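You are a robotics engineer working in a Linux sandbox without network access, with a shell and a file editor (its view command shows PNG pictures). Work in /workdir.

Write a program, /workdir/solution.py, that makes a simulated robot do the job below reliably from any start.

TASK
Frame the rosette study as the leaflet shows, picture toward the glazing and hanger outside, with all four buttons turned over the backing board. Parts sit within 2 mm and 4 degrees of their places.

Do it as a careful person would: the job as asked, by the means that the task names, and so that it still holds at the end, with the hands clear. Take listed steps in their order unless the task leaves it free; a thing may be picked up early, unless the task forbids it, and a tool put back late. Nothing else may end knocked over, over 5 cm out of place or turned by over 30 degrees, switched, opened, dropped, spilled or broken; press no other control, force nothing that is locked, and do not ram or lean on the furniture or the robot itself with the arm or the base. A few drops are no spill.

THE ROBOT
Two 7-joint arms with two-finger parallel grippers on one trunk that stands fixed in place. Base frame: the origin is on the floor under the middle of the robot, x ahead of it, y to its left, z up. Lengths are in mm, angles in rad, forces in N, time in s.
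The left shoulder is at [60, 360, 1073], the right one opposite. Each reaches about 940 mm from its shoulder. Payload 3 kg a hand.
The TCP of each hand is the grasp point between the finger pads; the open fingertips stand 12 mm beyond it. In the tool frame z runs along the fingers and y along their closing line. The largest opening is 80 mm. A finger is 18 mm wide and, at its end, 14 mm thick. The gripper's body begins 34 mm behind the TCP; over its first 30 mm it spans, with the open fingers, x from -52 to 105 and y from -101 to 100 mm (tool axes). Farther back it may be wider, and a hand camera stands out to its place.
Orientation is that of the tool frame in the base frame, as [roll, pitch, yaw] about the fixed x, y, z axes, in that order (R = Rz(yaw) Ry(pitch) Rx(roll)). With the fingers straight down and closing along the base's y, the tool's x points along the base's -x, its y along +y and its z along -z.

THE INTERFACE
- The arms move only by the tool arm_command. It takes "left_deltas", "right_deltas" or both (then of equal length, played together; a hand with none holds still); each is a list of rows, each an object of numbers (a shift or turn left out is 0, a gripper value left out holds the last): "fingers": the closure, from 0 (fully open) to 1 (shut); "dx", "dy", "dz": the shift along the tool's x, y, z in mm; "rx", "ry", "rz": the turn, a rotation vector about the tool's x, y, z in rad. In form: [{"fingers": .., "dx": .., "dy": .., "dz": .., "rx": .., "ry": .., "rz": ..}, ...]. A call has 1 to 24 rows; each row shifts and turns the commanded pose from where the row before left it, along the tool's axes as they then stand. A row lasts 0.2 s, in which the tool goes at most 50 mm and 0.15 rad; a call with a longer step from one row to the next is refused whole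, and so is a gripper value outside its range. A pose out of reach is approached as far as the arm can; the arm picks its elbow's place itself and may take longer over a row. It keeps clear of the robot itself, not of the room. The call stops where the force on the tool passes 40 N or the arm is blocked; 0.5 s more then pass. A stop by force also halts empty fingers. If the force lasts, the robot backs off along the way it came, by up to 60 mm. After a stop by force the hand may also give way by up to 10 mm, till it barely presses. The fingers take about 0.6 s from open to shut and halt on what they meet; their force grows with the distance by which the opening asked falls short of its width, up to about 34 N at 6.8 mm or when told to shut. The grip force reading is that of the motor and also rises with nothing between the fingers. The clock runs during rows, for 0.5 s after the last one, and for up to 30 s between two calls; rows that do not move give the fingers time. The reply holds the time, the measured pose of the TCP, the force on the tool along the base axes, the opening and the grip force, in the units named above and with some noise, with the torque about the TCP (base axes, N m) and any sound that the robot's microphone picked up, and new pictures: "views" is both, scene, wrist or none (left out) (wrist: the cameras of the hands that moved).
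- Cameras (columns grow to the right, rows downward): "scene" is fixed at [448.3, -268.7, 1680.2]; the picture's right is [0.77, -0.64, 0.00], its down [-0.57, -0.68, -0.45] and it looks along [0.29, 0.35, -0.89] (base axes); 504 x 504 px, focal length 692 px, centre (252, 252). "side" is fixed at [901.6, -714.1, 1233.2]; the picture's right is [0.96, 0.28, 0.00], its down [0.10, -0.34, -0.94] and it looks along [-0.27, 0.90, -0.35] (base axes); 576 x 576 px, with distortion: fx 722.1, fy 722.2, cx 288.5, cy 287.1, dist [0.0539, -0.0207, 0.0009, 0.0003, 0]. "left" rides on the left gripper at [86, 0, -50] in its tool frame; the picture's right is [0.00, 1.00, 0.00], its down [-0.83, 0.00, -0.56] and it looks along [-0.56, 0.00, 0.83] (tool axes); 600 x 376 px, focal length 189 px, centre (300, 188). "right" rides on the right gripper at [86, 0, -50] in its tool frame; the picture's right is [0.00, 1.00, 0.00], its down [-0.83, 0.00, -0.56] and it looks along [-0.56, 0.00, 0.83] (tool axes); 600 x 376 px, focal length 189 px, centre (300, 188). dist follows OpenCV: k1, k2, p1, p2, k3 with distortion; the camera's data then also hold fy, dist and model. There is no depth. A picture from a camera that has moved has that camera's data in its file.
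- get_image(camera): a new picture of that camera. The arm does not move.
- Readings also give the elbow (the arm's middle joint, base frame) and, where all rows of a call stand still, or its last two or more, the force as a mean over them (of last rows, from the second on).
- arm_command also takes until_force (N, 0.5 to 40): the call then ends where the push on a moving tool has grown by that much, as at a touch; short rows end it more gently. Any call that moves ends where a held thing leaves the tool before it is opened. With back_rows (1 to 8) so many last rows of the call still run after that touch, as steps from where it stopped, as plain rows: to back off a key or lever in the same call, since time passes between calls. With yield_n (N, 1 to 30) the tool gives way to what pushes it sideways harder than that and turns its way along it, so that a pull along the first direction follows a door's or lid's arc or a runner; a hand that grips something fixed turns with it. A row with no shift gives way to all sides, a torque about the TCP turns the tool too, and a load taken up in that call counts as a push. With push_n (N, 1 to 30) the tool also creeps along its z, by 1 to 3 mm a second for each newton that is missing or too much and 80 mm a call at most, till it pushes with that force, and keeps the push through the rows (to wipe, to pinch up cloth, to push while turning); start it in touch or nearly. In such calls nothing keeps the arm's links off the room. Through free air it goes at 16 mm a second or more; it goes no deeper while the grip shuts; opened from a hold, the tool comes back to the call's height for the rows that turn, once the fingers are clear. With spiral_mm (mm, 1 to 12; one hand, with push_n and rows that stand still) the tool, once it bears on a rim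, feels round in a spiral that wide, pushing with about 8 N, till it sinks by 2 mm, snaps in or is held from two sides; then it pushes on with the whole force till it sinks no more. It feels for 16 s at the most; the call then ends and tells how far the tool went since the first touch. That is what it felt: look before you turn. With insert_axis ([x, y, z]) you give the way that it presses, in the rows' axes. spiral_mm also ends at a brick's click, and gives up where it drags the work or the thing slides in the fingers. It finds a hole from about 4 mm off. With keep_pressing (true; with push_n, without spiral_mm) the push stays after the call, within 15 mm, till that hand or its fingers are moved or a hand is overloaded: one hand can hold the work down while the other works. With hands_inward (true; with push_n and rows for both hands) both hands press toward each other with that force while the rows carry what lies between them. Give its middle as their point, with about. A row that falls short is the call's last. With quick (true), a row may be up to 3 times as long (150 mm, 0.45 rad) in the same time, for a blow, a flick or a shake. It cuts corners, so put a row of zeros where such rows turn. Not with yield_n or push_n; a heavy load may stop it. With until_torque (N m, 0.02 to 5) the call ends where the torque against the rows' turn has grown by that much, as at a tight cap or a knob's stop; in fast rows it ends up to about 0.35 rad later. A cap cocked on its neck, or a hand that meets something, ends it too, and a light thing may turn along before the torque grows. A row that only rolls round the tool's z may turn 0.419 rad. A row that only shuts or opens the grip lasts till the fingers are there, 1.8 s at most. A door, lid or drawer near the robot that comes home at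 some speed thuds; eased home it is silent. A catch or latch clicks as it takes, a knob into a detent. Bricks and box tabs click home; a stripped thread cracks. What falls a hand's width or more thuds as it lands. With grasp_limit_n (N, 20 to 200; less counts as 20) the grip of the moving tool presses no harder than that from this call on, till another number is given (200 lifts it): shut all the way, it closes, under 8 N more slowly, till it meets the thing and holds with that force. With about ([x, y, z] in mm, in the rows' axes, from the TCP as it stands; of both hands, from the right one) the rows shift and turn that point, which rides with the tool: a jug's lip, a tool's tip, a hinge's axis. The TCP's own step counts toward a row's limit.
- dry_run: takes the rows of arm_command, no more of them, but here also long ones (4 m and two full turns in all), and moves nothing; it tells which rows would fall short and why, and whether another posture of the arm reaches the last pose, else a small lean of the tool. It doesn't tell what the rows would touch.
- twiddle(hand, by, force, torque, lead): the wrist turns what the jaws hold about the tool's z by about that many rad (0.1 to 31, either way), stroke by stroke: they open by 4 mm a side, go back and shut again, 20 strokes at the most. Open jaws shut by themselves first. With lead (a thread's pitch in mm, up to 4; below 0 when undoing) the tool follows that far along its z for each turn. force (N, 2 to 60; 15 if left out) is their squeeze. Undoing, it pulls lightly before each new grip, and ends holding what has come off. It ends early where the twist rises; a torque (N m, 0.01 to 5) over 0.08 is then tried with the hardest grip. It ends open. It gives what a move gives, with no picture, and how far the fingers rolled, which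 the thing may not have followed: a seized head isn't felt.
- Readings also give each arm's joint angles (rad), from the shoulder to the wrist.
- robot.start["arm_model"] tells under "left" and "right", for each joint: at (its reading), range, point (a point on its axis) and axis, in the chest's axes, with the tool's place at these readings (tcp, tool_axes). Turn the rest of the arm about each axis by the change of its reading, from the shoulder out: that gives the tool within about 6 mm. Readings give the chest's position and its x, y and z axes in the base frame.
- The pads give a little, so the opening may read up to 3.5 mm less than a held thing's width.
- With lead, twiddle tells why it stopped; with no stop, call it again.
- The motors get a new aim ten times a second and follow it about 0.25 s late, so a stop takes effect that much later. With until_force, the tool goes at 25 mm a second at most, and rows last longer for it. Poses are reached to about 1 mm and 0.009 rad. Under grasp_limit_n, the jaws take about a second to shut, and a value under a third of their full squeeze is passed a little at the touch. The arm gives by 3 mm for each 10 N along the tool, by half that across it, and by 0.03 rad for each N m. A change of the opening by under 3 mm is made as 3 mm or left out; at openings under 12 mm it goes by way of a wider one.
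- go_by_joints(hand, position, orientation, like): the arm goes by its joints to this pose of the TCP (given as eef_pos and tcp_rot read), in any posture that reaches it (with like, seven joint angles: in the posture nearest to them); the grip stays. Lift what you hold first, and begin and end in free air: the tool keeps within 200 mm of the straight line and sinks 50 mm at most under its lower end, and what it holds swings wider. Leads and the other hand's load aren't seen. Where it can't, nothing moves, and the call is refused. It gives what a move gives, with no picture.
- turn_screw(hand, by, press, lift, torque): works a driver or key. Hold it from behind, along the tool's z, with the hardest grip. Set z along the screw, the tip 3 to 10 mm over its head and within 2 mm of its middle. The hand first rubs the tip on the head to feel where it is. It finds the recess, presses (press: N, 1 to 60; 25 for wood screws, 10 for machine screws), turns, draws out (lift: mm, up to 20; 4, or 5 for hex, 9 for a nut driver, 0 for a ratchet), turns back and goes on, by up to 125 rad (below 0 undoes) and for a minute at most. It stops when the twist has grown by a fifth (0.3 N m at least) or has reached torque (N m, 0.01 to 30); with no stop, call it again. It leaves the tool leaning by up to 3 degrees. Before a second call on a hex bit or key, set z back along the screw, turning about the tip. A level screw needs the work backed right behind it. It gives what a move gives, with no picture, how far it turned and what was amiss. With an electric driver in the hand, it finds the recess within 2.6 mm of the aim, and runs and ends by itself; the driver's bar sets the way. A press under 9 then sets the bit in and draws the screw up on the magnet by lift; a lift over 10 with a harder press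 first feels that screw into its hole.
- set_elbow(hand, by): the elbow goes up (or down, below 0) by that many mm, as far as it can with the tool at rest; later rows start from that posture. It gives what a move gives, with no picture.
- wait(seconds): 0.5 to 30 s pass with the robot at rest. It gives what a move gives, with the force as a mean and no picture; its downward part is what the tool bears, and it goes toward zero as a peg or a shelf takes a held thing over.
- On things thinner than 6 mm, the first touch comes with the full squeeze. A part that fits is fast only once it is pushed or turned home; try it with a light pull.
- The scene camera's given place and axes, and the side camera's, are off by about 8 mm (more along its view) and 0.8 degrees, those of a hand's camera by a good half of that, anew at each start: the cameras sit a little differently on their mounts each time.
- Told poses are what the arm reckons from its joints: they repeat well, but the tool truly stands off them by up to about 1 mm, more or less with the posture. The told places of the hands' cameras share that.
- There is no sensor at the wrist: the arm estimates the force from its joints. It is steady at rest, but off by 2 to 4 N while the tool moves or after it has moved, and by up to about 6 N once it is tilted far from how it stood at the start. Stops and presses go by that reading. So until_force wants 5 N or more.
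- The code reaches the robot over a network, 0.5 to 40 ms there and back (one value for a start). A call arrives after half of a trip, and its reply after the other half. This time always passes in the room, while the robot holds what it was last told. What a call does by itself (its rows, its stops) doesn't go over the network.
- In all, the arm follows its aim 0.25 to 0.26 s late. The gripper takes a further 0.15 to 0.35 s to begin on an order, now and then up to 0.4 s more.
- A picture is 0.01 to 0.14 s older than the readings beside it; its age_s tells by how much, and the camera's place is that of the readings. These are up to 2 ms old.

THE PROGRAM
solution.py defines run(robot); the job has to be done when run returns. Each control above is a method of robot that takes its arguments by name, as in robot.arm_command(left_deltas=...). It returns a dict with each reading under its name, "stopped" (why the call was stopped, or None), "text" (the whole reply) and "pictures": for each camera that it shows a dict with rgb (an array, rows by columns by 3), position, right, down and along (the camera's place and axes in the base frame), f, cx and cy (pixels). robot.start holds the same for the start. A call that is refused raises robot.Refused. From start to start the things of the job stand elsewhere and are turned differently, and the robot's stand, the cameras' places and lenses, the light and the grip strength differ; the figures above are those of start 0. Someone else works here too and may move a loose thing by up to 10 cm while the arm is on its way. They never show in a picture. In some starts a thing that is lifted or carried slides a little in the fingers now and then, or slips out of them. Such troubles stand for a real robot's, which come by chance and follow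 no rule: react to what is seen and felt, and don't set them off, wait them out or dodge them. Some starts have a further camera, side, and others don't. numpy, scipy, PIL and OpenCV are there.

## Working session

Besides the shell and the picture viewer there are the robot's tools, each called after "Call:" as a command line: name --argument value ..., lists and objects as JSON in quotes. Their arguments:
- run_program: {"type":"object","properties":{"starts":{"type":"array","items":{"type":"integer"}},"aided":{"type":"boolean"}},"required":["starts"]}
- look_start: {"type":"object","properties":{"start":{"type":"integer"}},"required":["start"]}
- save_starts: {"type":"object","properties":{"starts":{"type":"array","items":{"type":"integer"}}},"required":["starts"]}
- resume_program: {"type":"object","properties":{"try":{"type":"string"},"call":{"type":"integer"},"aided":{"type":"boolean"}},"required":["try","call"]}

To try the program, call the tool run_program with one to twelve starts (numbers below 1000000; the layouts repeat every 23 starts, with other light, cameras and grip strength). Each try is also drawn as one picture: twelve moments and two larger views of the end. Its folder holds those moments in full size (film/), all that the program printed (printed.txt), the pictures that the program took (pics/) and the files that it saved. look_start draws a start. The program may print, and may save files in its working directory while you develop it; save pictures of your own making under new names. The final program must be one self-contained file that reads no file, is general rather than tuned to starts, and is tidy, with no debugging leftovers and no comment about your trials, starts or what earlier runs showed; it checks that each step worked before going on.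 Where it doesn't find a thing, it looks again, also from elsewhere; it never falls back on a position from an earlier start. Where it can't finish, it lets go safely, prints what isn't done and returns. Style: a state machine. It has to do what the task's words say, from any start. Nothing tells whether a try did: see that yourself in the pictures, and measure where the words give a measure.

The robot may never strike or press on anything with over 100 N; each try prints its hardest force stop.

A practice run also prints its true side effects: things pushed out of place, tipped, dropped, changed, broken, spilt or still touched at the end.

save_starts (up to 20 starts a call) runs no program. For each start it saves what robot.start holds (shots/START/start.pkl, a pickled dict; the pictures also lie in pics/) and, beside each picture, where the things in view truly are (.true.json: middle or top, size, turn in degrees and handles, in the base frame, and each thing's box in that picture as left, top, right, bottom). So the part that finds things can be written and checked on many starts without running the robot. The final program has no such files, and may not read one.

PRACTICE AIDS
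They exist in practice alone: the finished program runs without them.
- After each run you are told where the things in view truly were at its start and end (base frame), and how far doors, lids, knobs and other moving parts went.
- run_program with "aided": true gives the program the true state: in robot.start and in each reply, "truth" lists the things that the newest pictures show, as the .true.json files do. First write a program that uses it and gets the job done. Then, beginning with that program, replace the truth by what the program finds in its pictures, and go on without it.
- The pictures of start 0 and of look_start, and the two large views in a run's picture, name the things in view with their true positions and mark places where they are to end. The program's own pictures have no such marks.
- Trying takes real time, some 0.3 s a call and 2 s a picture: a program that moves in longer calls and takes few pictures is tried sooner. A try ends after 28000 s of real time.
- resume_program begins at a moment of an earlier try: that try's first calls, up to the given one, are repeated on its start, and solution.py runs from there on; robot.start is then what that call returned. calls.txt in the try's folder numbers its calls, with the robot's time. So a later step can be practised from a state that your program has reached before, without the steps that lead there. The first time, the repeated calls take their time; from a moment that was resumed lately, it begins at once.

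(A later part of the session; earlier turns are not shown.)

```bash
cd /workdir && cat src/f_plans.py
```

```text
# ------------------------------------------------------------------------------------------- plans

GRIP_ASIDE, GRIP_DEPTH = 42.0, 8.0
STAND_LEAN, OPEN_LEAN, FOOT_GAP = 20.0, 42.5, 1.2
SPLAY = OPEN_LEAN - STAND_LEAN
BITES = ((30, 20), (25, 12), (20, 7), (10, 3), (3, -0.5))
LEAST_GAP = 6.0


def sheet_grips():
    """Poses of the tool on a sheet's top edge, clear of the buttons, with the camera toward the sheet's middle."""
    return [shift(side * GRIP_ASIDE, SHEET_Y - GRIP_DEPTH) @ turn(x=90) @ turn(z=90 - 90 * side) @ turn(y=tilt)
            for tilt in (0, -15, 15, -30) for side in (1, -1)]


def tip_reach(direction):
    """How far the fingertips stand out from the TCP in a direction given in the tool's axes."""
    return FINGERTIP * abs(direction[2]) + 8 * abs(direction[0])


def lean_of(pose):
    """How far a sheet leans from the upright toward its z."""
    return np.degrees(np.arctan2(-pose[2, 2], pose[2, 1]))


def tipped(sheet, pose, lean):
    """The pose of a sheet that is tipped about its foot to that lean."""
    foot = shift(0, -SHEET_Y, sheet.thickness / 2)
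    return pose @ foot @ turn(x=lean - lean_of(pose)) @ inverse(foot)


def propping(sheet, pose, grip, splay, overlap):
    """The open hand's pose when the sheet's top edge leans on a finger, at that angle and that far over its tip."""
    edge = pose @ shift(0, SHEET_Y, sheet.thickness / 2) @ turn(x=-splay)
    return edge @ shift(0, tip_reach(grip[1]) - overlap - grip[1, 3], -FULL_OPENING / 2) @ grip


def effort(arm, poses, opening, target, scene):
    """How awkward it is to work on the target in these poses; infinite where it can't be done."""
    strain = max(arm.strain(pose) for pose in poses)
    if strain >= 1:
        return np.inf
    others, own, body = scene.solid(target), target.placed() + TABLE, HAND + fingers(opening)
    gap = min(body.at(pose).gap(others, 30) for pose in poses)
    if min(gap - 3, *(HAND.at(pose).gap(own, 30) for pose in poses)) < LEAST_GAP:
        return np.inf
    return strain ** 2 + (1 - gap / 30) ** 2 * 2


@dataclass
class SheetPlan:
    """The arm takes the sheet with the grip, and hinges it on the frame's long side at 0 or 180 degrees.

    A sheet that had fallen may be upturned by 180 degrees, and be held aside from the grip till it stands.
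    """
    arm: Arm
    sheet: Sheet
    grip: np.ndarray
    hinge: int
    upturned: int = 0
    aside: float = 0.0

    def hold(self):
        return shift(x=self.aside) @ self.grip

    def way_round(self):
        return (self.hinge + self.upturned) % 360

    def cost(self, scene):
        if STUDY in scene.frame.sheets and self.way_round() != scene.frame.way_round:
            return np.inf
        cost = abs(self.grip[1, 0])
        if self.sheet in scene.rack.sheets:
            pick = scene.rack.pose @ self.sheet.racked() @ self.grip
            cost += effort(self.arm, [pick], PICK_OPENING, scene.rack, scene)
        if cost < np.inf:
            frame = scene.frame
            poses = [self.standing(frame) @ self.grip, *self.lowering(frame, 3), *self.pressings(frame)]
            cost += effort(self.arm, poses, FULL_OPENING, frame, scene)
        return cost

    def wall(self, frame):
        """Axes at the foot of the rebate's wall; the sheet is to lie toward -y."""
        below = sum(sheet.thickness for sheet in SHEETS[:SHEETS.index(self.sheet)])
        return frame.pose @ turn(z=self.hinge) @ shift(0, REBATE_Y, below - REBATE_DEPTH)

    def standing(self, frame, lean=STAND_LEAN, gap=FOOT_GAP):
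        """The sheet's pose when it stands at the wall."""
        thickness = self.sheet.thickness
        foot = shift(y=-gap - thickness * np.cos(np.radians(lean)))
        return self.wall(frame) @ foot @ turn(x=90 + lean) @ shift(0, SHEET_Y, -thickness / 2)

    def leanings(self, frame):
        """Poses in which the sheet may lean on the open finger: down in the rebate, or with an end on the rim.

        While the frame is empty, the other end may then have sunk through its window.
        """
        wall = self.wall(frame)
        feet = [np.eye(4), shift(y=-2.5), shift(0, 3, frame.depth())]
        for side, x, sunk in itertools.product((-1, 1), range(3, 24, 3), (0, FRAME_HEIGHT - REBATE_DEPTH)):
            if not sunk or (x > LEDGE and not frame.sheets):
                roll = np.degrees((frame.depth() + 1.2 * sunk - 0.4) / (2 * SHEET_X))
                feet.append(shift(side * (x - SHEET_X), 0, -sunk) @ turn(y=-side * roll) @ shift(side * SHEET_X))
        return [wall @ foot @ inverse(wall) @ self.standing(frame, OPEN_LEAN + more, gap=0.5)
                for foot in feet for more in (-1.5, 1.5)]

    def lying(self, frame):
        return self.standing(frame, 90, REBATE_Y - SHEET_Y)

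    def lowering(self, frame, count):
        """The open hand's poses as one finger lets the sheet's top edge down, till its tip is just over the rim."""
        depth = frame.pose[2, 3] - self.wall(frame)[2, 3]
        flat = np.degrees(np.arccos((depth + 11.4) / (2 * SHEET_Y)))
        return [propping(self.sheet, self.standing(frame, lean, gap), self.grip, lean - tilt, overlap)
                for lean, tilt, gap, overlap in np.linspace((45, STAND_LEAN, 0.5, 11), (flat, 10, -0.5, 7), count)]

    def pressings(self, frame):
        """The hand's poses when both fingertips touch the lying sheet, at one end and at the other."""
        wall, height = self.wall(frame), self.sheet.thickness + tip_reach(self.grip[1])
        return [wall @ shift(side * np.sign(self.grip[0, 3]) * GRIP_ASIDE, -REBATE_Y, height) @ turn(x=90) @ shift(*-spot(self.grip))
                @ self.grip for side in (1, -1)]


@dataclass
class RaisePlan:
    """One finger tips the fallen sheet up to that lean, where it can be gripped for the plan that follows.

    The bite is the finger's tilt and its overlap with the sheet's edge at the start.
    """
    arm: Arm
    then: SheetPlan
    bite: tuple
    lean: float

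    def cost(self, scene):
        start, *rest = self.raising(scene, 4)
        strain = max(map(self.arm.strain, (start @ shift(z=-50), *rest)))
        around, body = scene.solid(scene.fallen) + TABLE, HAND.grown(LEAST_GAP) + fingers(FULL_OPENING)
        if strain >= 1 or any(body.at(pose).gap(around, 1) < -1.5 for pose in (start, *rest)):
            return np.inf
        if min(body.at(start).gap(scene.fallen.placed(), 1), JAW_SWEEP.at(rest[-1]).gap(around, 1)) < 0:
            return np.inf
        with scene.fallen.supposed_at(None):
            later = min(self.then.cost(scene), 4)
        lid = self.lid(scene.fallen.pose)
        behind = apply(lid, grid((-SHEET_X, 0, SHEET_X), [-SHEET_Y - 10], [0]))
        return (strain ** 2 + later + BITES.index(self.bite) ** 2 / 8 + abs(self.then.hold()[0, 3]) / 60
                + lean_of(lid) / 90 + 3 * np.mean(~scene.table.bare(behind)))

    def flip(self, pose):
        return turn(y=0 if pose[2, 2] < 0 else 180)

    def lid(self, pose):
        """The sheet's pose with y toward the edge to be raised and z downward."""
        return pose @ turn(z=self.then.upturned) @ self.flip(pose)

    def lids(self, scene, count):
        """The sheet's poses on its way up, while its foot sinks onto what is under it."""
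        lid = self.lid(scene.fallen.pose)
        foot = apply(lid, [0, -SHEET_Y, 0])
        rest = min(scene.fallen.beds, key=lambda ends: length(ends.mean(0) - foot))
        along = unit(rest[1] - rest[0])
        swing = np.degrees(np.cross(lid[:3, 0], along * np.sign(along @ lid[:3, 0])))
        leans = np.linspace(lean_of(lid), min(self.lean, lean_of(lid) - 8), count)
        return [tipped(self.then.sheet, shift(*foot + share * (rest.mean(0) - foot)) @ turn(*share * swing)
                       @ shift(*-foot) @ lid, lean)
                for share, lean in zip(np.linspace(0, 2, count).clip(max=1), leans)]

    def raising(self, scene, count):
        """The open hand's poses, from just beside the sheet's edge till the sheet leans on the finger."""
        lids, (tilt, overlap) = self.lids(scene, count), self.bite
        grip = self.flip(scene.fallen.pose) @ self.then.hold()
        stages = np.linspace((max(SPLAY, lean_of(lids[0]) - tilt), overlap), (SPLAY, 16), count)
        poses = [propping(self.then.sheet, lid, grip, *stage) for lid, stage in zip(lids, stages)]
        return [poses[0] @ shift(y=4 * np.sign(poses[0][:, 1] @ lids[0][:, 1]))] + poses


@dataclass
class SlidePlan:
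    """Both fingertips press on a sheet that has fallen onto the frame, and slide it over the rebate."""
    arm: Arm
    yaw: int = field(repr=False)
    start: np.ndarray = field(repr=False)
    goal: np.ndarray = field(repr=False)

    def cost(self, scene):
        way = apart(self.start, self.goal)
        if way > 60 or scene.fallen.placed().corners()[:, 2].min() < self.goal[2, 3] - 5:
            return np.inf
        with scene.fallen.supposed_at(None):
            return 1.2 + way / 30 + effort(self.arm, self.stroke(), PRESS_OPENING, scene.frame, scene)

    def stroke(self):
        """The hand's poses on the sheet, as it lies and once it is over its place."""
        on = self.start @ turn(z=self.yaw) @ shift(z=-FINGERTIP - 1)
        over = shift(*spot(self.goal)[:2]) @ turn(z=heading(self.goal[:, 0]) - heading(self.start[:, 0]))
        return on, over @ shift(*-spot(self.start)[:2]) @ on


@dataclass
class ButtonPlan:
    arm: Arm
    index: int
    side: int

    def cost(self, scene):
        return effort(self.arm, self.sweep(scene.frame, 5), HANDLE_PLAY, scene.frame, scene)

    def sweep(self, frame, count):
        angles = np.linspace(frame.turned[self.index], BUTTON_TURN + 0.7, count)
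        return [frame.pose @ frame.pinch(self.index, self.side, angle) for angle in angles]


@dataclass
class DragPlan:
    """The arm holds the thing by the handle and slides it to the goal."""
    arm: Arm
    thing: Thing
    handle: np.ndarray
    goal: np.ndarray = field(repr=False)

    def cost(self, scene):
        opening = self.thing.handle_width + HANDLE_PLAY
        way = unit(apply(inverse(self.thing.pose), spot(self.goal)))
        cost = abs(np.cross(way, spot(self.handle))[2]) / 100
        for pose in (self.thing.pose, self.goal):
            with self.thing.supposed_at(pose):
                cost += effort(self.arm, [pose @ self.handle], opening, self.thing, scene)
        return cost


class Planner:
    """Finds the easiest way to do the next step."""

    def __init__(self, scene, arms):
        self.scene, self.arms = scene, arms
        self.working = self.held = None
        self.failures = Counter()

    def cost(self, plan):
        return plan.cost(self.scene) + 0.4 * (plan.arm is not self.working) + 0.3 * self.failures[repr(plan)] ** 2

    def best(self, plans):
        cost, plan = min(((self.cost(plan), plan) for plan in plans), key=lambda pair: pair[0], default=(np.inf, None))
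        return plan if cost < np.inf else None

    def sheet_plan(self, sheet, way_round):
        if self.held and self.held.sheet is sheet:
            return self.best([replace(self.held, hinge=(way_round + self.held.upturned) % 360)])
        return self.best(SheetPlan(arm, sheet, grip, way_round) for arm in self.arms for grip in sheet_grips())

    def sheet_plans(self):
        """Plans for as many of the next sheets as can be done, all the same way round."""
        def rank(plans):
            return -len(plans), sum(self.cost(plan) + 0.2 * (plan.way_round() != frame.way_round) for plan in plans)

        frame = self.scene.frame
        choices = ((self.sheet_plan(sheet, way) for sheet in SHEETS[len(frame.sheets):]) for way in (0, 180))
        return min((list(itertools.takewhile(bool, plans)) for plans in choices), key=rank)

    def places_of(self, sheet):
        """The poses in which the sheet may lie in the frame, by the way round."""
        frame = self.scene.frame
        ways = [frame.way_round] if STUDY in frame.sheets else [0, 180]
        return {way: SheetPlan(self.working, sheet, np.eye(4), way).lying(frame) for way in ways}

    def rescue_plan(self):
        """A way to get the fallen sheet back into the fingers, or into the frame from where it is."""
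        fallen, sheet = self.scene.fallen, self.scene.fallen.sheet
        fallen.beds = [self.scene.resting_line(*apply(fallen.pose, side)) for side in rectangle(SHEET_X, SHEET_Y, 0)[1::2]]
        choices = itertools.product(self.arms, sheet_grips(), (0, 180), (0, 180), (-1, -0.5, 0, 0.4))
        thens = [SheetPlan(arm, sheet, grip, hinge, upturned, share * grip[0, 3])
                 for arm, grip, hinge, upturned, share in choices]
        raises = [RaisePlan(then.arm, then, bite, lean) for then in thens for bite in BITES for lean in (OPEN_LEAN, 55)]
        slides = [SlidePlan(arm, yaw, start, goal) for arm in self.arms for yaw in range(0, 360, 90)
                  for start in fallen.twins() for goal in self.places_of(sheet).values()]
        return self.best(raises + slides)

    def button_plans(self):
        """Plans for those of the open buttons that can be reached."""
        plans = (self.best(ButtonPlan(arm, index, side) for arm in self.arms for side in (0, 180))
                 for index in self.scene.frame.open_buttons())
        return sorted(filter(None, plans), key=self.cost)

    def drag_plan(self, thing, goal):
        others = self.scene.solid(thing)
        least = min(thing.placed().gap(others, 15), 15) - 3
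        if any(thing.solid().at(pose).gap(others, 15) < least for pose in straight(thing.pose, goal, 25)):
            return None
        return self.best(DragPlan(arm, thing, handle, goal)
                         for arm in self.arms if arm.load is NOTHING for handle in thing.handles())

    def free_places(self, thing):
        """Poses on the bare table to which the thing could be slid, the nearest first, each with its distance."""
        footprint = grid(*(np.linspace(-half, half, 9) for half in thing.half_size), [0])
        middle = (abs(footprint[:, :2]) < 0.6 * np.array(thing.half_size)).all(1)
        for distance, direction in itertools.product(range(20, 161, 20), range(0, 360, 15)):
            pose = shift(*turn(z=direction)[:3, 0] * distance) @ thing.pose
            bare = self.scene.table.bare(apply(pose, footprint))
            if bare[middle].all():
                yield distance + 200 * np.mean(~bare), pose

    def first_plan(self, plans_of, wanted, things):
        """The first of plans_of or, with none, a slide of one of the things that frees most of those wanted."""
        if plans := plans_of():
            return plans[0]
        places = [(far, thing, pose) for thing in things for far, pose in self.free_places(thing)]
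        chosen, lowest = None, np.inf
        for far, thing, pose in sorted(places, key=lambda place: place[0]):
            if far > lowest:
                break
            with thing.supposed_at(pose):
                plans = plans_of()
                total = far + 300 * (wanted - len(plans)) + 60 * max(map(self.cost, plans), default=np.inf)
            if total < lowest and (drag := self.drag_plan(thing, pose)):
                chosen, lowest = drag, total
        return chosen
```

```bash
cd /workdir && cat src/g_job.py; cat dev.py
```

```text
# ----------------------------------------------------------------------------------- state machine

MOST_TROUBLES, MOST_STEPS = 12, 160
SHEET_FOUND = 0.4
MOST_PROUD = 2.3
REPLAN_DISTANCE = 12.0


class State(Enum):
    SURVEY = auto()
    CHOOSE = auto()
    CALIBRATE = auto()
    PICK = auto()
    CARRY = auto()
    STAND = auto()
    LOWER = auto()
    PRESS = auto()
    BUTTON = auto()
    DRAG = auto()
    INSPECT = auto()
    RECOVER = auto()
    SEEK = auto()
    TIP_UP = auto()
    SLIDE = auto()
    FINISH = auto()


class Job:
    """Each state has a method of its name, which does that step and gives the next state."""

    def __init__(self, robot):
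        self.robot = robot
        self.arms = [Arm(robot, "right"), Arm(robot, "left")]
        self.scene = Scene()
        self.frame, self.rack, self.fallen = self.scene.frame, self.scene.rack, self.scene.fallen
        self.planner = Planner(self.scene, self.arms)
        self.plan = None
        self.homes = {}

    def run(self):
        state = State.SURVEY
        for _ in range(MOST_STEPS):
            if state is State.FINISH or sum(self.planner.failures.values()) > MOST_TROUBLES:
                break
            try:
                state = getattr(self, state.name.lower())()
            except (Trouble, self.robot.Refused) as trouble:
                print(f"{state.name.lower()}: {trouble}")
                self.planner.failures[repr(self.plan)] += 1
                state = State.RECOVER
        self.finish()

    # Looking and moving

    def view(self, camera):
        picture = self.robot.get_image(camera=camera)["pictures"][camera]
        mounting = next((arm.mounting for arm in self.arms if arm.side == camera), None)
        return View(camera, picture, mounting, sum((arm.blockers(camera) for arm in self.arms), NOTHING))

    def all_views(self):
        return [self.view(camera) for camera in ("scene", "left", "right")]

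    def has_changed(self, thing, view):
        """Measure the thing; tells whether it or another has moved so far that the plan has to be made anew."""
        changed = self.scene.locate(thing, view) > REPLAN_DISTANCE
        for other in self.scene.things:
            if other is not thing and self.scene.is_gone(other, view):
                before = other.pose
                self.scene.survey(other, self.all_views(), spot(before), SEARCH_RADIUS)
                changed |= apart(before, other.pose) > 2 * REPLAN_DISTANCE
        return changed

    def go(self, arm, goal):
        """Move a hand through free air, with the other one out of its way."""
        obstacles = self.scene.solid() + TABLE
        for other in self.arms:
            if other is not arm and apart(other.aim, other.parking) > 20:
                other.travel(other.parking, obstacles)
        if apart(arm.aim, goal) > 0.5:
            arm.travel(goal, obstacles)

    def overlook(self, arm, place, twist, aside=0):
        """Look at a place from above, with the wrist turned that far from its middle."""
        across = unit(np.cross([0, 0, 1], arm.shoulder - place))
        for lean, height in itertools.product((0, 12, 25, 38), (125, 170, 220)):
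            pose = shift(*place) @ turn(*across * lean) @ turn(z=arm.easy_yaw(place) + twist) @ shift(0, aside, height) @ DOWN
            if arm.strain(pose) < 0.8 and (HAND + fingers(FULL_OPENING)).at(pose).gap(self.scene.solid()) > 35:
                self.go(arm, pose)
                return self.view(arm.side)
        raise Trouble(f"the {arm.side} hand finds no place to look from")

    # States

    def survey(self):
        """Find the frame, the rack and the leaflet, if need be from several places."""
        for attempt in range(4):
            if attempt:
                for arm in self.arms:
                    arm.follow([shift(z=max(0, 1100 - arm.aim[2, 3])) @ arm.aim], FAST)
                arm = self.arms[attempt % 2]
                self.go(arm, arm.parking if attempt == 1 else shift(500, 100 * arm.outward, 1130) @ DOWN)
            views = self.all_views()
            middle = views[0].on_level(views[0].centre[None], TABLE_Z)[0]
            if all([self.scene.survey(thing, views, middle, 450) for thing in self.scene.things]):
                for view in views:
                    self.scene.table.add(view, self.scene.solid())
                return State.CHOOSE
        print("The frame, the rack and the leaflet couldn't all be found.")
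        return State.FINISH

    def choose(self):
        """Plan the next step: a sheet, a button, room for either, or putting back what was moved."""
        planner, frame = self.planner, self.frame
        if self.fallen.pose is not None:
            plan = planner.rescue_plan()
        elif len(frame.sheets) < len(SHEETS):
            plan = planner.first_plan(planner.sheet_plans, len(SHEETS) - len(frame.sheets), (self.rack, frame))
        elif frame.open_buttons():
            plan = planner.first_plan(planner.button_plans, len(frame.open_buttons()), (frame,))
        else:
            plan = planner.best(filter(None, (planner.drag_plan(thing, self.homes[thing]) for thing in self.strayed())))
            if not plan:
                return State.INSPECT
        if not plan:
            raise Trouble("the next step is out of reach")
        self.plan, planner.working = plan, plan.arm
        if plan.arm.mounting is None:
            return State.CALIBRATE
        if isinstance(plan, SheetPlan):
            return State.CARRY if planner.held else State.PICK
        return {ButtonPlan: State.BUTTON, DragPlan: State.DRAG,
                RaisePlan: State.TIP_UP, SlidePlan: State.SLIDE}[type(plan)]

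    def strayed(self):
        return [thing for thing, home in self.homes.items() if apart(thing.pose, home, lever=60) > 28]

    def calibrate(self):
        """Learn how the hand's camera sits by looking at the frame from four sides."""
        arm, scene, frame = self.plan.arm, self.scene, self.frame
        arm.set_opening(FULL_OPENING)
        sightings, others = [], scene.solid(frame)
        for twist, aside in ((110, 40), (40, -40), (-35, 40), (-110, -40)):
            view = self.overlook(arm, spot(frame.pose), twist * arm.outward, aside)
            score, pose = scene.sighting(frame, view)
            if score > FOUND:
                sightings.append((score, view, pose))
                frame.pose = frame.levelled(pose)
        if len(sightings) < 3:
            raise Trouble(f"the {frame.name} isn't in sight")
        _, views, poses = zip(*sightings)
        mounting, pose = camera_mounting(frame, views, poses, others)
        if any(agreement(frame, view, pose, others) < score - 0.15 for score, view, _ in sightings):
            raise Trouble("the views of the frame don't agree")
        arm.mounting, frame.pose = mounting, pose
        for thing in (self.rack, scene.leaflet):
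            scene.survey(thing, views, spot(thing.pose), SEARCH_RADIUS)
        for view in views:
            scene.table.add(view, scene.solid())
        return State.CHOOSE

    def pick(self):
        """Take the sheet by its top edge and lift it out of the rack."""
        arm, sheet, grip = self.plan.arm, self.plan.sheet, self.plan.grip
        self.go(arm, self.rack.pose @ sheet.racked() @ shift(0, 50, 45) @ grip)
        arm.set_opening(PICK_OPENING)
        view = self.view(arm.side)
        if self.has_changed(self.rack, view):
            return State.CHOOSE
        self.rack.sheets.remove(sheet)
        guesses = [self.rack.pose @ shift(x=x) @ sheet.racked() for x in range(-15, 16, 3)]
        share, pose = find_sheet(sheet, view, guesses, self.rack.body().at(self.rack.pose))
        if share < SHEET_FOUND:
            raise Trouble(f"the {sheet.name} doesn't show in its slot")
        arm.follow([pose @ shift(y=30) @ grip, pose @ grip])
        arm.trim()
        self.lift(self.plan)
        return State.CARRY

    def lift(self, plan):
        """Grip the sheet that is between the fingers and draw it up along itself."""
        arm = plan.arm
        arm.grasp(plan.sheet.thickness, plan.sheet.name)
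        self.planner.held, self.fallen.pose, arm.load = plan, None, plan.sheet.solid().at(inverse(plan.hold()))
        arm.follow([arm.aim @ inverse(plan.grip) @ shift(y=55) @ plan.grip])

    def carry(self):
        plan = self.plan
        self.go(plan.arm, plan.standing(self.frame) @ shift(y=50) @ plan.hold())
        return State.CHOOSE if self.has_changed(self.frame, self.view(plan.arm.side)) else State.STAND

    def stand(self):
        """Stand the sheet in the rebate and let it lean on one finger; grip it anew while an end rides on the rim."""
        plan, arm, frame = self.plan, self.plan.arm, self.frame
        aside, height = plan.aside, frame.depth() + 14
        for _ in range(6):
            standing = plan.standing(frame)
            arm.follow([standing @ shift(aside, height) @ plan.grip], GENTLE)
            arm.trim()
            arm.touch(standing @ shift(aside, -1) @ plan.grip)
            arm.set_opening(12)
            arm.follow([standing @ plan.grip], GENTLE)
            arm.set_opening(45, FULL_OPENING)
            corners = self.leaning_offset()
            along, _, raised = corners.mean(0)
            if abs(along) < 2.2 and raised < 1.2:
                self.planner.held, arm.load = None, NOTHING
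                return State.LOWER
            arm.set_opening(45, 15)
            arm.grasp(plan.sheet.thickness, plan.sheet.name)
            aside, height = -along - np.clip(along, -2, 2), 3 - min(0.0, *corners[:, 2])
            arm.follow([standing @ shift(y=height) @ plan.grip], GENTLE)
        raise Trouble(f"the {plan.sheet.name} won't stand in the rebate")

    def leaning_offset(self):
        """Where the corners of the leaning sheet's foot are: along the wall, toward it, and over the ledge."""
        plan, frame = self.plan, self.frame
        view = self.view(plan.arm.side)
        self.scene.locate(frame, view, plan.sheet.solid().grown(3).at(plan.standing(frame, OPEN_LEAN)))
        share, pose = find_sheet(plan.sheet, view, plan.leanings(frame), frame.placed().grown(-1))
        if share < SHEET_FOUND:
            raise Trouble(f"the {plan.sheet.name} doesn't lean on the finger")
        return apply(inverse(plan.wall(frame)) @ pose, grid((-SHEET_X, SHEET_X), [-SHEET_Y], [plan.sheet.thickness / 2]))

    def lower(self):
        """Let the sheet down like a lid, and draw the finger out from under its edge."""
        arm, wall = self.plan.arm, self.plan.wall(self.frame)
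        arm.follow(self.plan.lowering(self.frame, 12), GENTLE)
        arm.follow([shift(*-10 * wall[:3, 1]) @ arm.aim], CREEP / 2)
        arm.follow([shift(z=30) @ arm.aim])
        return State.PRESS

    def press(self):
        """See that the sheet is in the frame, and feel that both of its ends lie flat."""
        plan, arm, frame = self.plan, self.plan.arm, self.frame
        self.go(arm, shift(z=90) @ plan.pressings(frame)[0])
        arm.set_opening(PRESS_OPENING)
        view = self.view(arm.side)
        with frame.supposed_with(plan.sheet):
            self.scene.locate(frame, view)
            if not frame.shows_top_sheet(view):
                raise Trouble(f"the {plan.sheet.name} doesn't show in the frame")
        for pressing in plan.pressings(frame):
            over = shift(z=frame.depth() + 5) @ pressing
            arm.follow([over])
            proud = arm.feel(pressing, DOWN[:3, 2], MOST_PROUD)
            arm.follow([over])
            if proud > MOST_PROUD:
                raise Trouble(f"the {plan.sheet.name} doesn't lie flat")
        frame.sheets.append(plan.sheet)
        frame.way_round = plan.way_round()
        arm.follow([shift(z=40) @ arm.aim])
        return State.CHOOSE

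    def take_hold(self, arm, thing, handle):
        """Look at the thing from over its handle and grip that; tells whether the plan still stood."""
        self.go(arm, thing.pose @ handle @ shift(z=-90))
        arm.set_opening(thing.handle_width + HANDLE_PLAY)
        if self.has_changed(thing, self.view(arm.side)):
            return False
        arm.follow([thing.pose @ handle @ shift(z=-30), thing.pose @ handle])
        arm.trim()
        arm.grasp(thing.handle_width, f"{thing.name}'s handle")
        return True

    def let_go(self, arm, thing):
        """Let go of a handle and look at the thing again; gives the pose at which it was held, in its axes."""
        held = arm.pose
        arm.set_opening(thing.handle_width + HANDLE_PLAY)
        arm.aim = arm.pose
        arm.follow([held @ shift(z=-90)])
        self.scene.locate(thing, self.view(arm.side))
        held = inverse(thing.pose) @ held
        if thing is self.frame:
            index = np.argmin([length(spot(button) - spot(held)) for button in BUTTONS])
            thing.turned[index] = 45 + wrap(heading((inverse(BUTTONS[index]) @ held)[:, 0]) - 45, 180)

    def button(self):
        """Twist a button by its fin, pressing down so that the frame doesn't turn with it."""
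        plan, arm, frame = self.plan, self.plan.arm, self.frame
        if self.take_hold(arm, frame, frame.pinch(plan.index, plan.side, frame.turned[plan.index])):
            sweep = plan.sweep(frame, 13)
            arm.follow([shift(z=-4) @ pose for pose in sweep] + sweep[-1:], GENTLE)
            frame.turned[plan.index] = BUTTON_TURN
            self.let_go(arm, frame)
        return State.CHOOSE

    def drag(self):
        """Slide the rack or the frame over the table."""
        plan, thing = self.plan, self.plan.thing
        if self.take_hold(plan.arm, thing, plan.handle):
            self.homes.setdefault(thing, thing.pose)
            plan.arm.follow([plan.goal @ plan.handle], GENTLE)
            thing.pose = plan.goal
            self.let_go(plan.arm, thing)
        return State.CHOOSE

    def inspect(self):
        """See that the backing board is in the frame, with each button over it."""
        frame = self.frame
        view = self.overlook(self.plan.arm, spot(frame.pose), 0)
        self.scene.locate(frame, view)
        if not frame.shows_top_sheet(view):
            raise Trouble(f"the {BACKING.name} doesn't show in the frame")
        return State.CHOOSE if frame.read_buttons(view) else State.FINISH

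    def recover(self):
        """Let go of a handle, lift the hands clear, and go on to look for a missing sheet or at everything."""
        plan, held, fallen = self.plan, self.planner.held, self.fallen
        if held and not held.arm.holds(held.sheet.thickness):
            plan, self.planner.held, held.arm.load = held, None, NOTHING
        missing = len(self.frame.sheets + self.rack.sheets) + bool(self.planner.held) < len(SHEETS)
        if missing and fallen.pose is None:
            fallen.sheet = plan.sheet
            fallen.pose = fallen.levelled(plan.arm.pose @ inverse(plan.grip) @ turn(z=plan.upturned))
        for arm in self.arms:
            arm.withdraw()
        return State.SEEK if missing else State.SURVEY

    def seek(self):
        """Look for the missing sheet from more and more places; it may have dropped into its slot or the frame."""
        arm, scene, fallen, sheet = self.plan.arm, self.scene, self.fallen, self.fallen.sheet
        others, views = scene.solid(fallen).grown(-1), []
        for twist, height in ((70, 30), (-70, 30), (0, 90), (110, 150)):
            self.overlook(arm, spot(fallen.levelled(fallen.pose)) + [0, 0, height + 30], twist * arm.outward)
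            arm.set_opening(FULL_OPENING)
            views.append(self.view(arm.side))
            poses = [self.rack.pose @ sheet.racked(), *fallen_poses(sheet, views, fallen.pose)]
            fits = [fit_sheet(sheet, views, pose, others) for pose in poses]
            share, pose = best_of((share * scene.is_vacant(pose), pose) for share, pose in fits)
            if len(views) > 1 and share > FOUND:
                break
        else:
            raise Trouble(f"the {sheet.name} isn't to be found")
        fallen.pose = sheet.oriented(max(views, key=lambda view: abs(spot(inverse(pose) @ view.pose)[2])), pose, fallen.pose)
        for thing in (self.frame, self.rack):
            if length(spot(thing.pose) - spot(pose)) < 180:
                with suppress(Trouble):
                    scene.locate(thing, max(views, key=lambda view: view.shows(thing.placed().corners()).sum()))
        return self.sort_out(arm, sheet)

    def sort_out(self, arm, sheet):
        """The state to go on with, now that the missing sheet has been found."""
        fallen, frame = self.fallen, self.frame
        for twin in fallen.twins():
            if apart(twin, self.rack.pose @ sheet.racked(), lever=50) < 16:
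                fallen.pose = None
                self.rack.sheets.insert(0, sheet)
            for way_round, lying in self.planner.places_of(sheet).items():
                if apart(shift(z=np.clip(lying[2, 3] - twin[2, 3], -2, 2)) @ twin, lying) < 4:
                    fallen.pose = None
                    self.plan = min((SheetPlan(arm, sheet, grip, way_round) for grip in sheet_grips()),
                                    key=lambda plan: effort(arm, plan.pressings(frame), 0, frame, self.scene))
                    return State.PRESS
        return State.CHOOSE

    def tip_up(self):
        """Raise the fallen sheet on one finger, and grip it."""
        plan, arm = self.plan, self.plan.arm
        beside, *raising = plan.raising(self.scene, 14)
        self.go(arm, beside @ shift(z=-50))
        arm.set_opening(FULL_OPENING)
        arm.follow([beside @ shift(z=-28)])
        early = max(0.0, arm.feel(beside, beside[:3, 2], leeway=3))
        arm.follow([pose @ shift(z=-up) for pose, up in zip(raising, np.linspace(early, 0, len(raising)))], GENTLE)
        arm.set_opening(45, 15)
        self.lift(plan.then)
        return State.CHOOSE

    def slide(self):
        """Slide the fallen sheet over the rebate under light pressure, so that it drops in."""
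        arm, (on, over) = self.plan.arm, self.plan.stroke()
        self.planner.failures[repr(self.plan)] += 1
        self.go(arm, shift(z=50) @ on)
        arm.set_opening(PRESS_OPENING)
        arm.follow([shift(z=8) @ on])
        arm.feel(shift(z=-6) @ on, DOWN[:3, 2], leeway=10)
        arm.wipe(shift(z=arm.aim[2, 3] - on[2, 3]) @ over)
        arm.follow([shift(z=40) @ arm.aim])
        return State.SEEK

    def finish(self):
        """Put down what is held, take the hands away, and tell what isn't done."""
        if held := self.planner.held:
            with suppress(Trouble):
                self.go(held.arm, self.rack.pose @ held.sheet.racked() @ shift(y=40) @ held.grip)
            held.arm.touch(shift(z=TABLE_Z - held.arm.aim[2, 3]) @ held.arm.aim)
            held.arm.load = NOTHING
        for arm in self.arms:
            with suppress(Trouble):
                arm.withdraw()
        for sheet in SHEETS[len(self.frame.sheets):]:
            print(f"Not done: the {sheet.name} isn't in the frame.")
        if self.frame.open_buttons():
            print(f"Not done: {len(self.frame.open_buttons())} of the buttons aren't turned.")


def run(robot):
    Job(robot).run()
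"""Development wrapper: runs prog.py and logs what it does (and the truth, when aided) to out.txt, log.pkl, d*.jpg."""
import sys,pickle,time,traceback,os
import numpy as np, cv2
import prog as P, dbg
np.set_printoptions(precision=1,suppress=True,linewidth=190)
Q=[]; T={}; FRESH=set(); LOG=[]; S=dict(n=0,t=0,job=None)
def out(*a): print(f"[{S['n']:3} {S['t']:5.0f}]",*a,file=S['f'])
class Spy:
    def __init__(s,r): s._r=r; s.start=r.start; s.Refused=r.Refused; s.note(r.start)
    def note(s,r):
        if r.get('pictures'):
            FRESH.clear()
            for t in r.get('truth',[]): T[t['name']]=t; FRESH.add(t['name'])
        S['t']=r.get('time',S['t'])
        if 'left_joint angles' in r: Q.append((S['n'],r['right_joint angles'],r['left_joint angles'],r['right_eef_pos'],r['left_eef_pos'],r['right_tcp_rot'],r['left_tcp_rot']))
    def __getattr__(s,name):
        def call(**k):
            r=getattr(s._r,name)(**k); S['n']+=1; s.note(r)
            ex=[l for l in r['text'].split('\n') if not l.startswith(('time','left_','right_','chest','left j','right j','every row','stops so far')) and 'as much as was asked' not in l and l.strip()]
            if ex and name!='get_image': out('  !',name,' | '.join(ex)[:300])
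            return r
        return call
def tr(name):
    t=T.get(name); return '' if name not in FRESH else f"true {t['centre']} yaw {t['yaw']} tilt {t['tilt']} z {t['foot_top_z']}"
def wrapm(cls,name,after=None,before=None):
    f=getattr(cls,name)
    def g(*a,**k):
        if before: before(*a,**k)
        r=f(*a,**k)
        if after: after(r,*a,**k)
        return r
    setattr(cls,name,g)
def desc(p):
    if isinstance(p,P.SheetPlan): return f"{p.sheet.name} {p.arm.side} u{p.hold()[0,3]:.0f} g{np.degrees(np.arcsin(p.grip[1,0])):.0f} h{p.hinge}"
    if isinstance(p,P.RaisePlan): return f"{desc(p.then)} up{p.then.upturned} bite{p.bite} {p.lean}"
    if isinstance(p,P.SlidePlan): return f'{p.arm.side} yaw{p.yaw} by {six(P.inverse(p.start)@p.goal)}'
    if isinstance(p,P.ButtonPlan): return f"{p.arm.side} B{p.index}"
    if isinstance(p,P.DragPlan): return f"{p.thing.name} {p.arm.side} by {(P.spot(p.goal)-P.spot(p.thing.pose))[:2]} h{P.spot(p.handle)[:2]}"
    return str(type(p).__name__)
def six(p): return np.r_[P.spot(p),P.turn_of(p)]
def pic(v):
    if not hasattr(v,'im'): v.im=dbg.canvas(v,2,1.4)
    return v.im
def save(v): cv2.imwrite(f'd{v.no:03}.jpg',v.im)
def install():
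    for st in P.State:
        n=st.name.lower()
        if n!='choose': wrapm(P.Job,n,before=lambda j,n=n: out(n.upper(),desc(j.plan) if n in('pick','button','drag','tip_up','slide') else ''))
    def view(v,j,cam):
        v.no=S['n']; LOG.append(pickle.dumps(dict(no=v.no,cam=cam,rgb=v.raw,told=v.told,pose=v.pose,focal=v.focal,centre=v.centre,blockers=vars(v.blockers),truth={k:T[k] for k in FRESH},things=[t.pose for t in j.scene.things],framed=len(j.frame.sheets),racked=len(j.rack.sheets),turned=list(j.frame.turned))))
    wrapm(P.View,'__init__',after=lambda r,v,c,p,*a: setattr(v,'raw',p['rgb']))
    wrapm(P.Job,'view',view)
    def sight(r,sc,th,v,hb=P.NOTHING):
        if S.get('watch') and r[0]<.7: return
        tp=dbg.true_poses({k:T[k] for k in FRESH}).get(th.name)
        out(f'  see {th.name[-5:]} {r[0]:.2f} moved {P.apart(r[1],th.pose):.1f}', 'err %s'%dbg.err(r[1],tp,th.symmetry) if tp is not None else P.spot(r[1]))
        dbg.draw_thing(pic(v),v,th,r[1],2,sc.solid(th)+hb); save(v)
    wrapm(P.Scene,'sighting',sight)
    wrapm(P.Scene,'is_gone',lambda r,s,t,v: r and out('NOTE gone',t.name))
    wrapm(P.Frame,'read_buttons',lambda r,f,v: r and out('NOTE buttons read',np.array(f.turned)))
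    def surv(r,sc,th,*a):
        tp=dbg.true_poses(T).get(th.name)
        if not r or tp is None or P.length(dbg.err(th.pose,tp,th.symmetry))>8: out('  survey',th.name,r,'' if not r else ('err',dbg.err(th.pose,tp,th.symmetry)) if tp is not None else P.spot(th.pose))
    wrapm(P.Scene,'survey',surv)
    def fs(r,sheet,v,guesses,*a):
        g=min(guesses,key=lambda g:P.apart(g,r[1]))
        out(f'  sheet {r[0]:.2f} at',P.spot(r[1]),tr(sheet.name))
        dbg.draw_sheet(pic(v),v,sheet,r[1]); save(v)
    wrapm(P,'find_sheet',fs)
    FS={}
    def fit_s(r,sheet,vs,*a):
        if r[0]>FS.get('r',[-1])[0] or FS['vs'][-1] is not vs[-1]: flush(vs); FS.update(r=r,sheet=sheet,vs=list(vs),t=tr(sheet.name))
    def flush(vs=None):
        if FS and (vs is None or FS['vs'][-1] is not vs[-1]):
            (sc,p),sh=FS['r'],FS['sheet']; out(f'NOTE fallen {sc:.2f}',P.spot(p),f'yaw {P.heading(p[:,0]):.0f} tilt {np.degrees(np.arccos(abs(p[2,2]))):.0f}',FS['t'])
            for v in FS['vs']: v.im=dbg.canvas(v,2,1.4); dbg.draw_sheet(v.im,v,sh,p); save(v)
            FS.clear()
    wrapm(P,'fit_sheet',fit_s); wrapm(P,'best_of',lambda r,*a: flush())
    wrapm(P.Arm,'unwind',before=lambda a: out('NOTE unwind',a.side,a.reply[a.side+'_joint angles']))
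    wrapm(P,'camera_mounting',lambda r,f,vs,ps,o: out('  mounting',six(r[0]),[round(P.agreement(f,v,r[1],o),2).item() for v in vs],P.spot(r[1]),tr(f.name)))
    wrapm(P.Job,'leaning_offset',lambda r,j: out('  leaning',r.mean(0)))
    wrapm(P.Arm,'touch',lambda r,a,g,**k: out(f'  touch short {r:.1f}',a.reply['stopped'] is not None,a.reply[a.side+'_contact_force']))
    wrapm(P.Arm,'trim',lambda r,a: P.apart(a.aim,a.pose)>1.2 and out('  trim left',six(P.inverse(a.aim)@a.pose)))
    wrapm(P.Job,'let_go',lambda r,j,a,t: out('  turned',np.array(j.frame.turned),[T.get(n+' turn button',{}).get('now') for n in('right','back','left','front')]))
    P.print=lambda *a: (out('PRINT',*a),print(*a))
def run(robot,hook=None):
    S['f']=open('out.txt','w',buffering=1); install(); t0=time.time()
    if hook: hook(P,sys.modules[__name__])
    try: P.run(Spy(robot))
    except Exception: out(traceback.format_exc()); print('CRASH')
    out(f'real {time.time()-t0:.0f}s cpu {time.process_time():.0f}s')
    pickle.dump(LOG,open('log.pkl','wb')); pickle.dump(Q,open('joints.pkl','wb'))
```

Call:
resume_program --try "024_start10" --call 65 --aided true

```text
start 10: the program ran to its end; ended at 192 s after 56 calls; force stops 0; side effects: none; picture: runs/025_start10/film.png
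truly, at the start (base frame, mm): picture frame middle [487.0, -285.0, 769.0], turned -99.0 degrees; glazing pane middle [428.0, -594.0, 821.0], turned -84.0 degrees; window mount middle [465.0, -590.0, 821.0], turned -84.0 degrees; rosette study middle [499.0, -586.0, 821.0], turned -84.0 degrees; backing board middle [536.0, -582.0, 821.0], turned -84.0 degrees; left turn button middle [491.0, -196.0, 782.0], turned to 0.0 degrees (shut 0.0, open 90.0); framing leaflet middle [714.0, -261.0, 893.0], turned -91.0 degrees; right turn button middle [483.0, -373.0, 782.0], turned to 0.0 degrees (shut 0.0, open 90.0); framing rack middle [487.0, -587.0, 797.0], turned -84.0 degrees; back turn button middle [554.0, -285.0, 782.0], turned to 0.0 degrees (shut 0.0, open 90.0); front turn button middle [421.0, -284.0, 782.0], turned to 0.0 degrees (shut 0.0, open 90.0); brush drawer middle [546.0, -210.0, 648.0], slid to 0.0 (shut 0.0, open 300.0); pencil sketch middle [910.0, 0.0, 760.0], its own corners [[844.0, 90.0, 761.0], [827.0, -74.0, 761.0], [976.0, -90.0, 761.0], [993.0, 74.0, 761.0]], 100% lying open; sketching pencil middle [940.0, -147.0, 764.0], turned 4.0 degrees; blank sheet middle [480.0, -810.0, 760.0], its own corners [[399.0, -733.0, 761.0], [411.0, -898.0, 761.0], [561.0, -887.0, 761.0], [549.0, -722.0, 761.0]], 100% lying open
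truly, at the end (base frame, mm): picture frame middle [483.0, -285.0, 769.0], turned -100.0 degrees; glazing pane middle [483.0, -284.0, 768.0], turned 80.0 degrees; window mount middle [483.0, -285.0, 771.0], turned 80.0 degrees; rosette study middle [500.0, -586.0, 821.0], turned -83.0 degrees; backing board middle [536.0, -582.0, 821.0], turned -83.0 degrees; left turn button middle [489.0, -196.0, 782.0], turned to 0.0 degrees (shut 0.0, open 90.0); back turn button middle [550.0, -286.0, 782.0], turned to 0.0 degrees (shut 0.0, open 90.0); front turn button middle [417.0, -283.0, 782.0], turned to 0.0 degrees (shut 0.0, open 90.0); right turn button middle [478.0, -373.0, 782.0], turned to 0.0 degrees (shut 0.0, open 90.0); brush drawer middle [546.0, -210.0, 648.0], slid to 0.0 (shut 0.0, open 300.0); framing leaflet middle [714.0, -261.0, 893.0], turned -91.0 degrees; framing rack middle [487.0, -587.0, 797.0], turned -83.0 degrees
truly, parts that move: left turn button turns from 0 (shut) to 90 (open) degrees: 0 at the start, 0 to 0 on the way, 0 at the end; right turn button turns from 0 (shut) to 90 (open) degrees: 0 at the start, 0 to 0 on the way, 0 at the end; back turn button turns from 0 (shut) to 90 (open) degrees: 0 at the start, 0 to 0 on the way, 0 at the end; front turn button turns from 0 (shut) to 90 (open) degrees: 0 at the start, 0 to 0 on the way, 0 at the end; brush drawer slides from 0 (shut) to 300 (open) mm: 0 at the start, 0 to 0 on the way, 0 at the end; mixing flap turns from 0 (shut) to 180 (open) degrees: 180 at the start, 180 to 180 on the way, 180 at the end
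```

Call:
resume_program --try "024_start13" --call 31 --aided true

```text
start 13: the program ran to its end; ended at 142 s after 65 calls; force stops 0; side effects: none; picture: runs/026_start13/film.png
truly, at the start (base frame, mm): picture frame middle [634.0, 103.0, 769.0], turned -123.0 degrees; glazing pane middle [790.0, -117.0, 821.0], turned -31.0 degrees; window mount middle [809.0, -85.0, 821.0], turned -31.0 degrees; rosette study middle [826.0, -55.0, 821.0], turned -31.0 degrees; backing board middle [845.0, -23.0, 821.0], turned -31.0 degrees; front turn button middle [573.0, 131.0, 782.0], turned to 0.0 degrees (shut 0.0, open 90.0); right turn button middle [594.0, 24.0, 782.0], turned to 0.0 degrees (shut 0.0, open 90.0); left turn button middle [674.0, 182.0, 782.0], turned to 0.0 degrees (shut 0.0, open 90.0); back turn button middle [694.0, 76.0, 782.0], turned to 0.0 degrees (shut 0.0, open 90.0); framing leaflet middle [792.0, 277.0, 893.0], turned -44.0 degrees; brush drawer middle [640.0, 202.0, 648.0], slid to 0.0 (shut 0.0, open 300.0)
truly, at the end (base frame, mm): picture frame middle [636.0, 113.0, 769.0], turned -126.0 degrees; glazing pane middle [636.0, 114.0, 768.0], turned 54.0 degrees; window mount middle [809.0, -84.0, 821.0], turned -31.0 degrees; rosette study middle [827.0, -54.0, 821.0], turned -31.0 degrees; backing board middle [846.0, -23.0, 821.0], turned -31.0 degrees; left turn button middle [680.0, 190.0, 782.0], turned to 0.0 degrees (shut 0.0, open 90.0); back turn button middle [695.0, 82.0, 782.0], turned to 0.0 degrees (shut 0.0, open 90.0); front turn button middle [577.0, 144.0, 782.0], turned to 0.0 degrees (shut 0.0, open 90.0); right turn button middle [593.0, 36.0, 782.0], turned to 0.0 degrees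 (shut 0.0, open 90.0); framing leaflet middle [792.0, 277.0, 893.0], turned -44.0 degrees; brush drawer middle [640.0, 202.0, 648.0], slid to 0.0 (shut 0.0, open 300.0); framing rack middle [821.0, -65.0, 797.0], turned -31.0 degrees; flower painting middle [1070.0, 123.0, 761.0], its own corners [[956.0, 125.0, 762.0], [1083.0, 13.0, 763.0], [1181.0, 120.0, 762.0], [1060.0, 233.0, 762.0]], 100% lying open
truly, parts that move: front turn button turns from 0 (shut) to 90 (open) degrees: 0 at the start, 0 to 0 on the way, 0 at the end; right turn button turns from 0 (shut) to 90 (open) degrees: 0 at the start, 0 to 0 on the way, 0 at the end; left turn button turns from 0 (shut) to 90 (open) degrees: 0 at the start, 0 to 0 on the way, 0 at the end; back turn button turns from 0 (shut) to 90 (open) degrees: 0 at the start, 0 to 0 on the way, 0 at the end; brush drawer slides from 0 (shut) to 300 (open) mm: 0 at the start, 0 to 0 on the way, 0 at the end; mixing flap turns from 0 (shut) to 180 (open) degrees: 180 at the start, 180 to 180 on the way, 180 at the end
```

Call:
resume_program --try "016_start17" --call 164 --aided true

```text
start 17: the program ran to its end; ended at 297 s after 42 calls; force stops 0; side effects: none; picture: runs/027_start17/film.png
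truly, at the start (base frame, mm): picture frame middle [566.0, 183.0, 769.0], turned 99.0 degrees; glazing pane middle [757.0, -63.0, 821.0], turned -52.0 degrees; window mount middle [786.0, -39.0, 821.0], turned -52.0 degrees; rosette study middle [813.0, -18.0, 821.0], turned -52.0 degrees; backing board middle [843.0, 5.0, 821.0], turned -52.0 degrees; framing leaflet middle [756.0, 325.0, 893.0], turned -45.0 degrees; right turn button middle [543.0, 269.0, 782.0], turned to 0.0 degrees (shut 0.0, open 90.0); front turn button middle [630.0, 203.0, 782.0], turned to 0.0 degrees (shut 0.0, open 90.0); back turn button middle [503.0, 163.0, 782.0], turned to 0.0 degrees (shut 0.0, open 90.0); left turn button middle [590.0, 98.0, 782.0], turned to 0.0 degrees (shut 0.0, open 90.0); framing rack middle [804.0, -26.0, 797.0], turned -52.0 degrees; brush drawer middle [605.0, 238.0, 648.0], slid to 0.0 (shut 0.0, open 300.0)
truly, at the end (base frame, mm): picture frame middle [573.0, 186.0, 769.0], turned 97.0 degrees; glazing pane middle [574.0, 186.0, 768.0], turned -82.0 degrees; window mount middle [574.0, 185.0, 771.0], turned -83.0 degrees; rosette study middle [574.0, 185.0, 773.0], turned -83.0 degrees; backing board middle [573.0, 186.0, 777.0], turned -82.0 degrees; left turn button middle [594.0, 100.0, 782.0], turned to 0.0 degrees (shut 0.0, open 90.0); back turn button middle [509.0, 168.0, 782.0], turned to 0.0 degrees (shut 0.0, open 90.0); front turn button middle [637.0, 204.0, 782.0], turned to 0.0 degrees (shut 0.0, open 90.0); right turn button middle [552.0, 272.0, 782.0], turned to 0.0 degrees (shut 0.0, open 90.0); brush drawer middle [605.0, 238.0, 648.0], slid to 0.0 (shut 0.0, open 300.0); framing leaflet middle [756.0, 325.0, 893.0],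 turned -45.0 degrees; framing rack middle [806.0, -23.0, 797.0], turned -51.0 degrees
truly, parts that move: right turn button turns from 0 (shut) to 90 (open) degrees: 0 at the start, 0 to 0 on the way, 0 at the end; front turn button turns from 0 (shut) to 90 (open) degrees: 0 at the start, 0 to 0 on the way, 0 at the end; back turn button turns from 0 (shut) to 90 (open) degrees: 0 at the start, 0 to 0 on the way, 0 at the end; left turn button turns from 0 (shut) to 90 (open) degrees: 0 at the start, 0 to 0 on the way, 0 at the end; brush drawer slides from 0 (shut) to 300 (open) mm: 0 at the start, 0 to 0 on the way, 0 at the end
```

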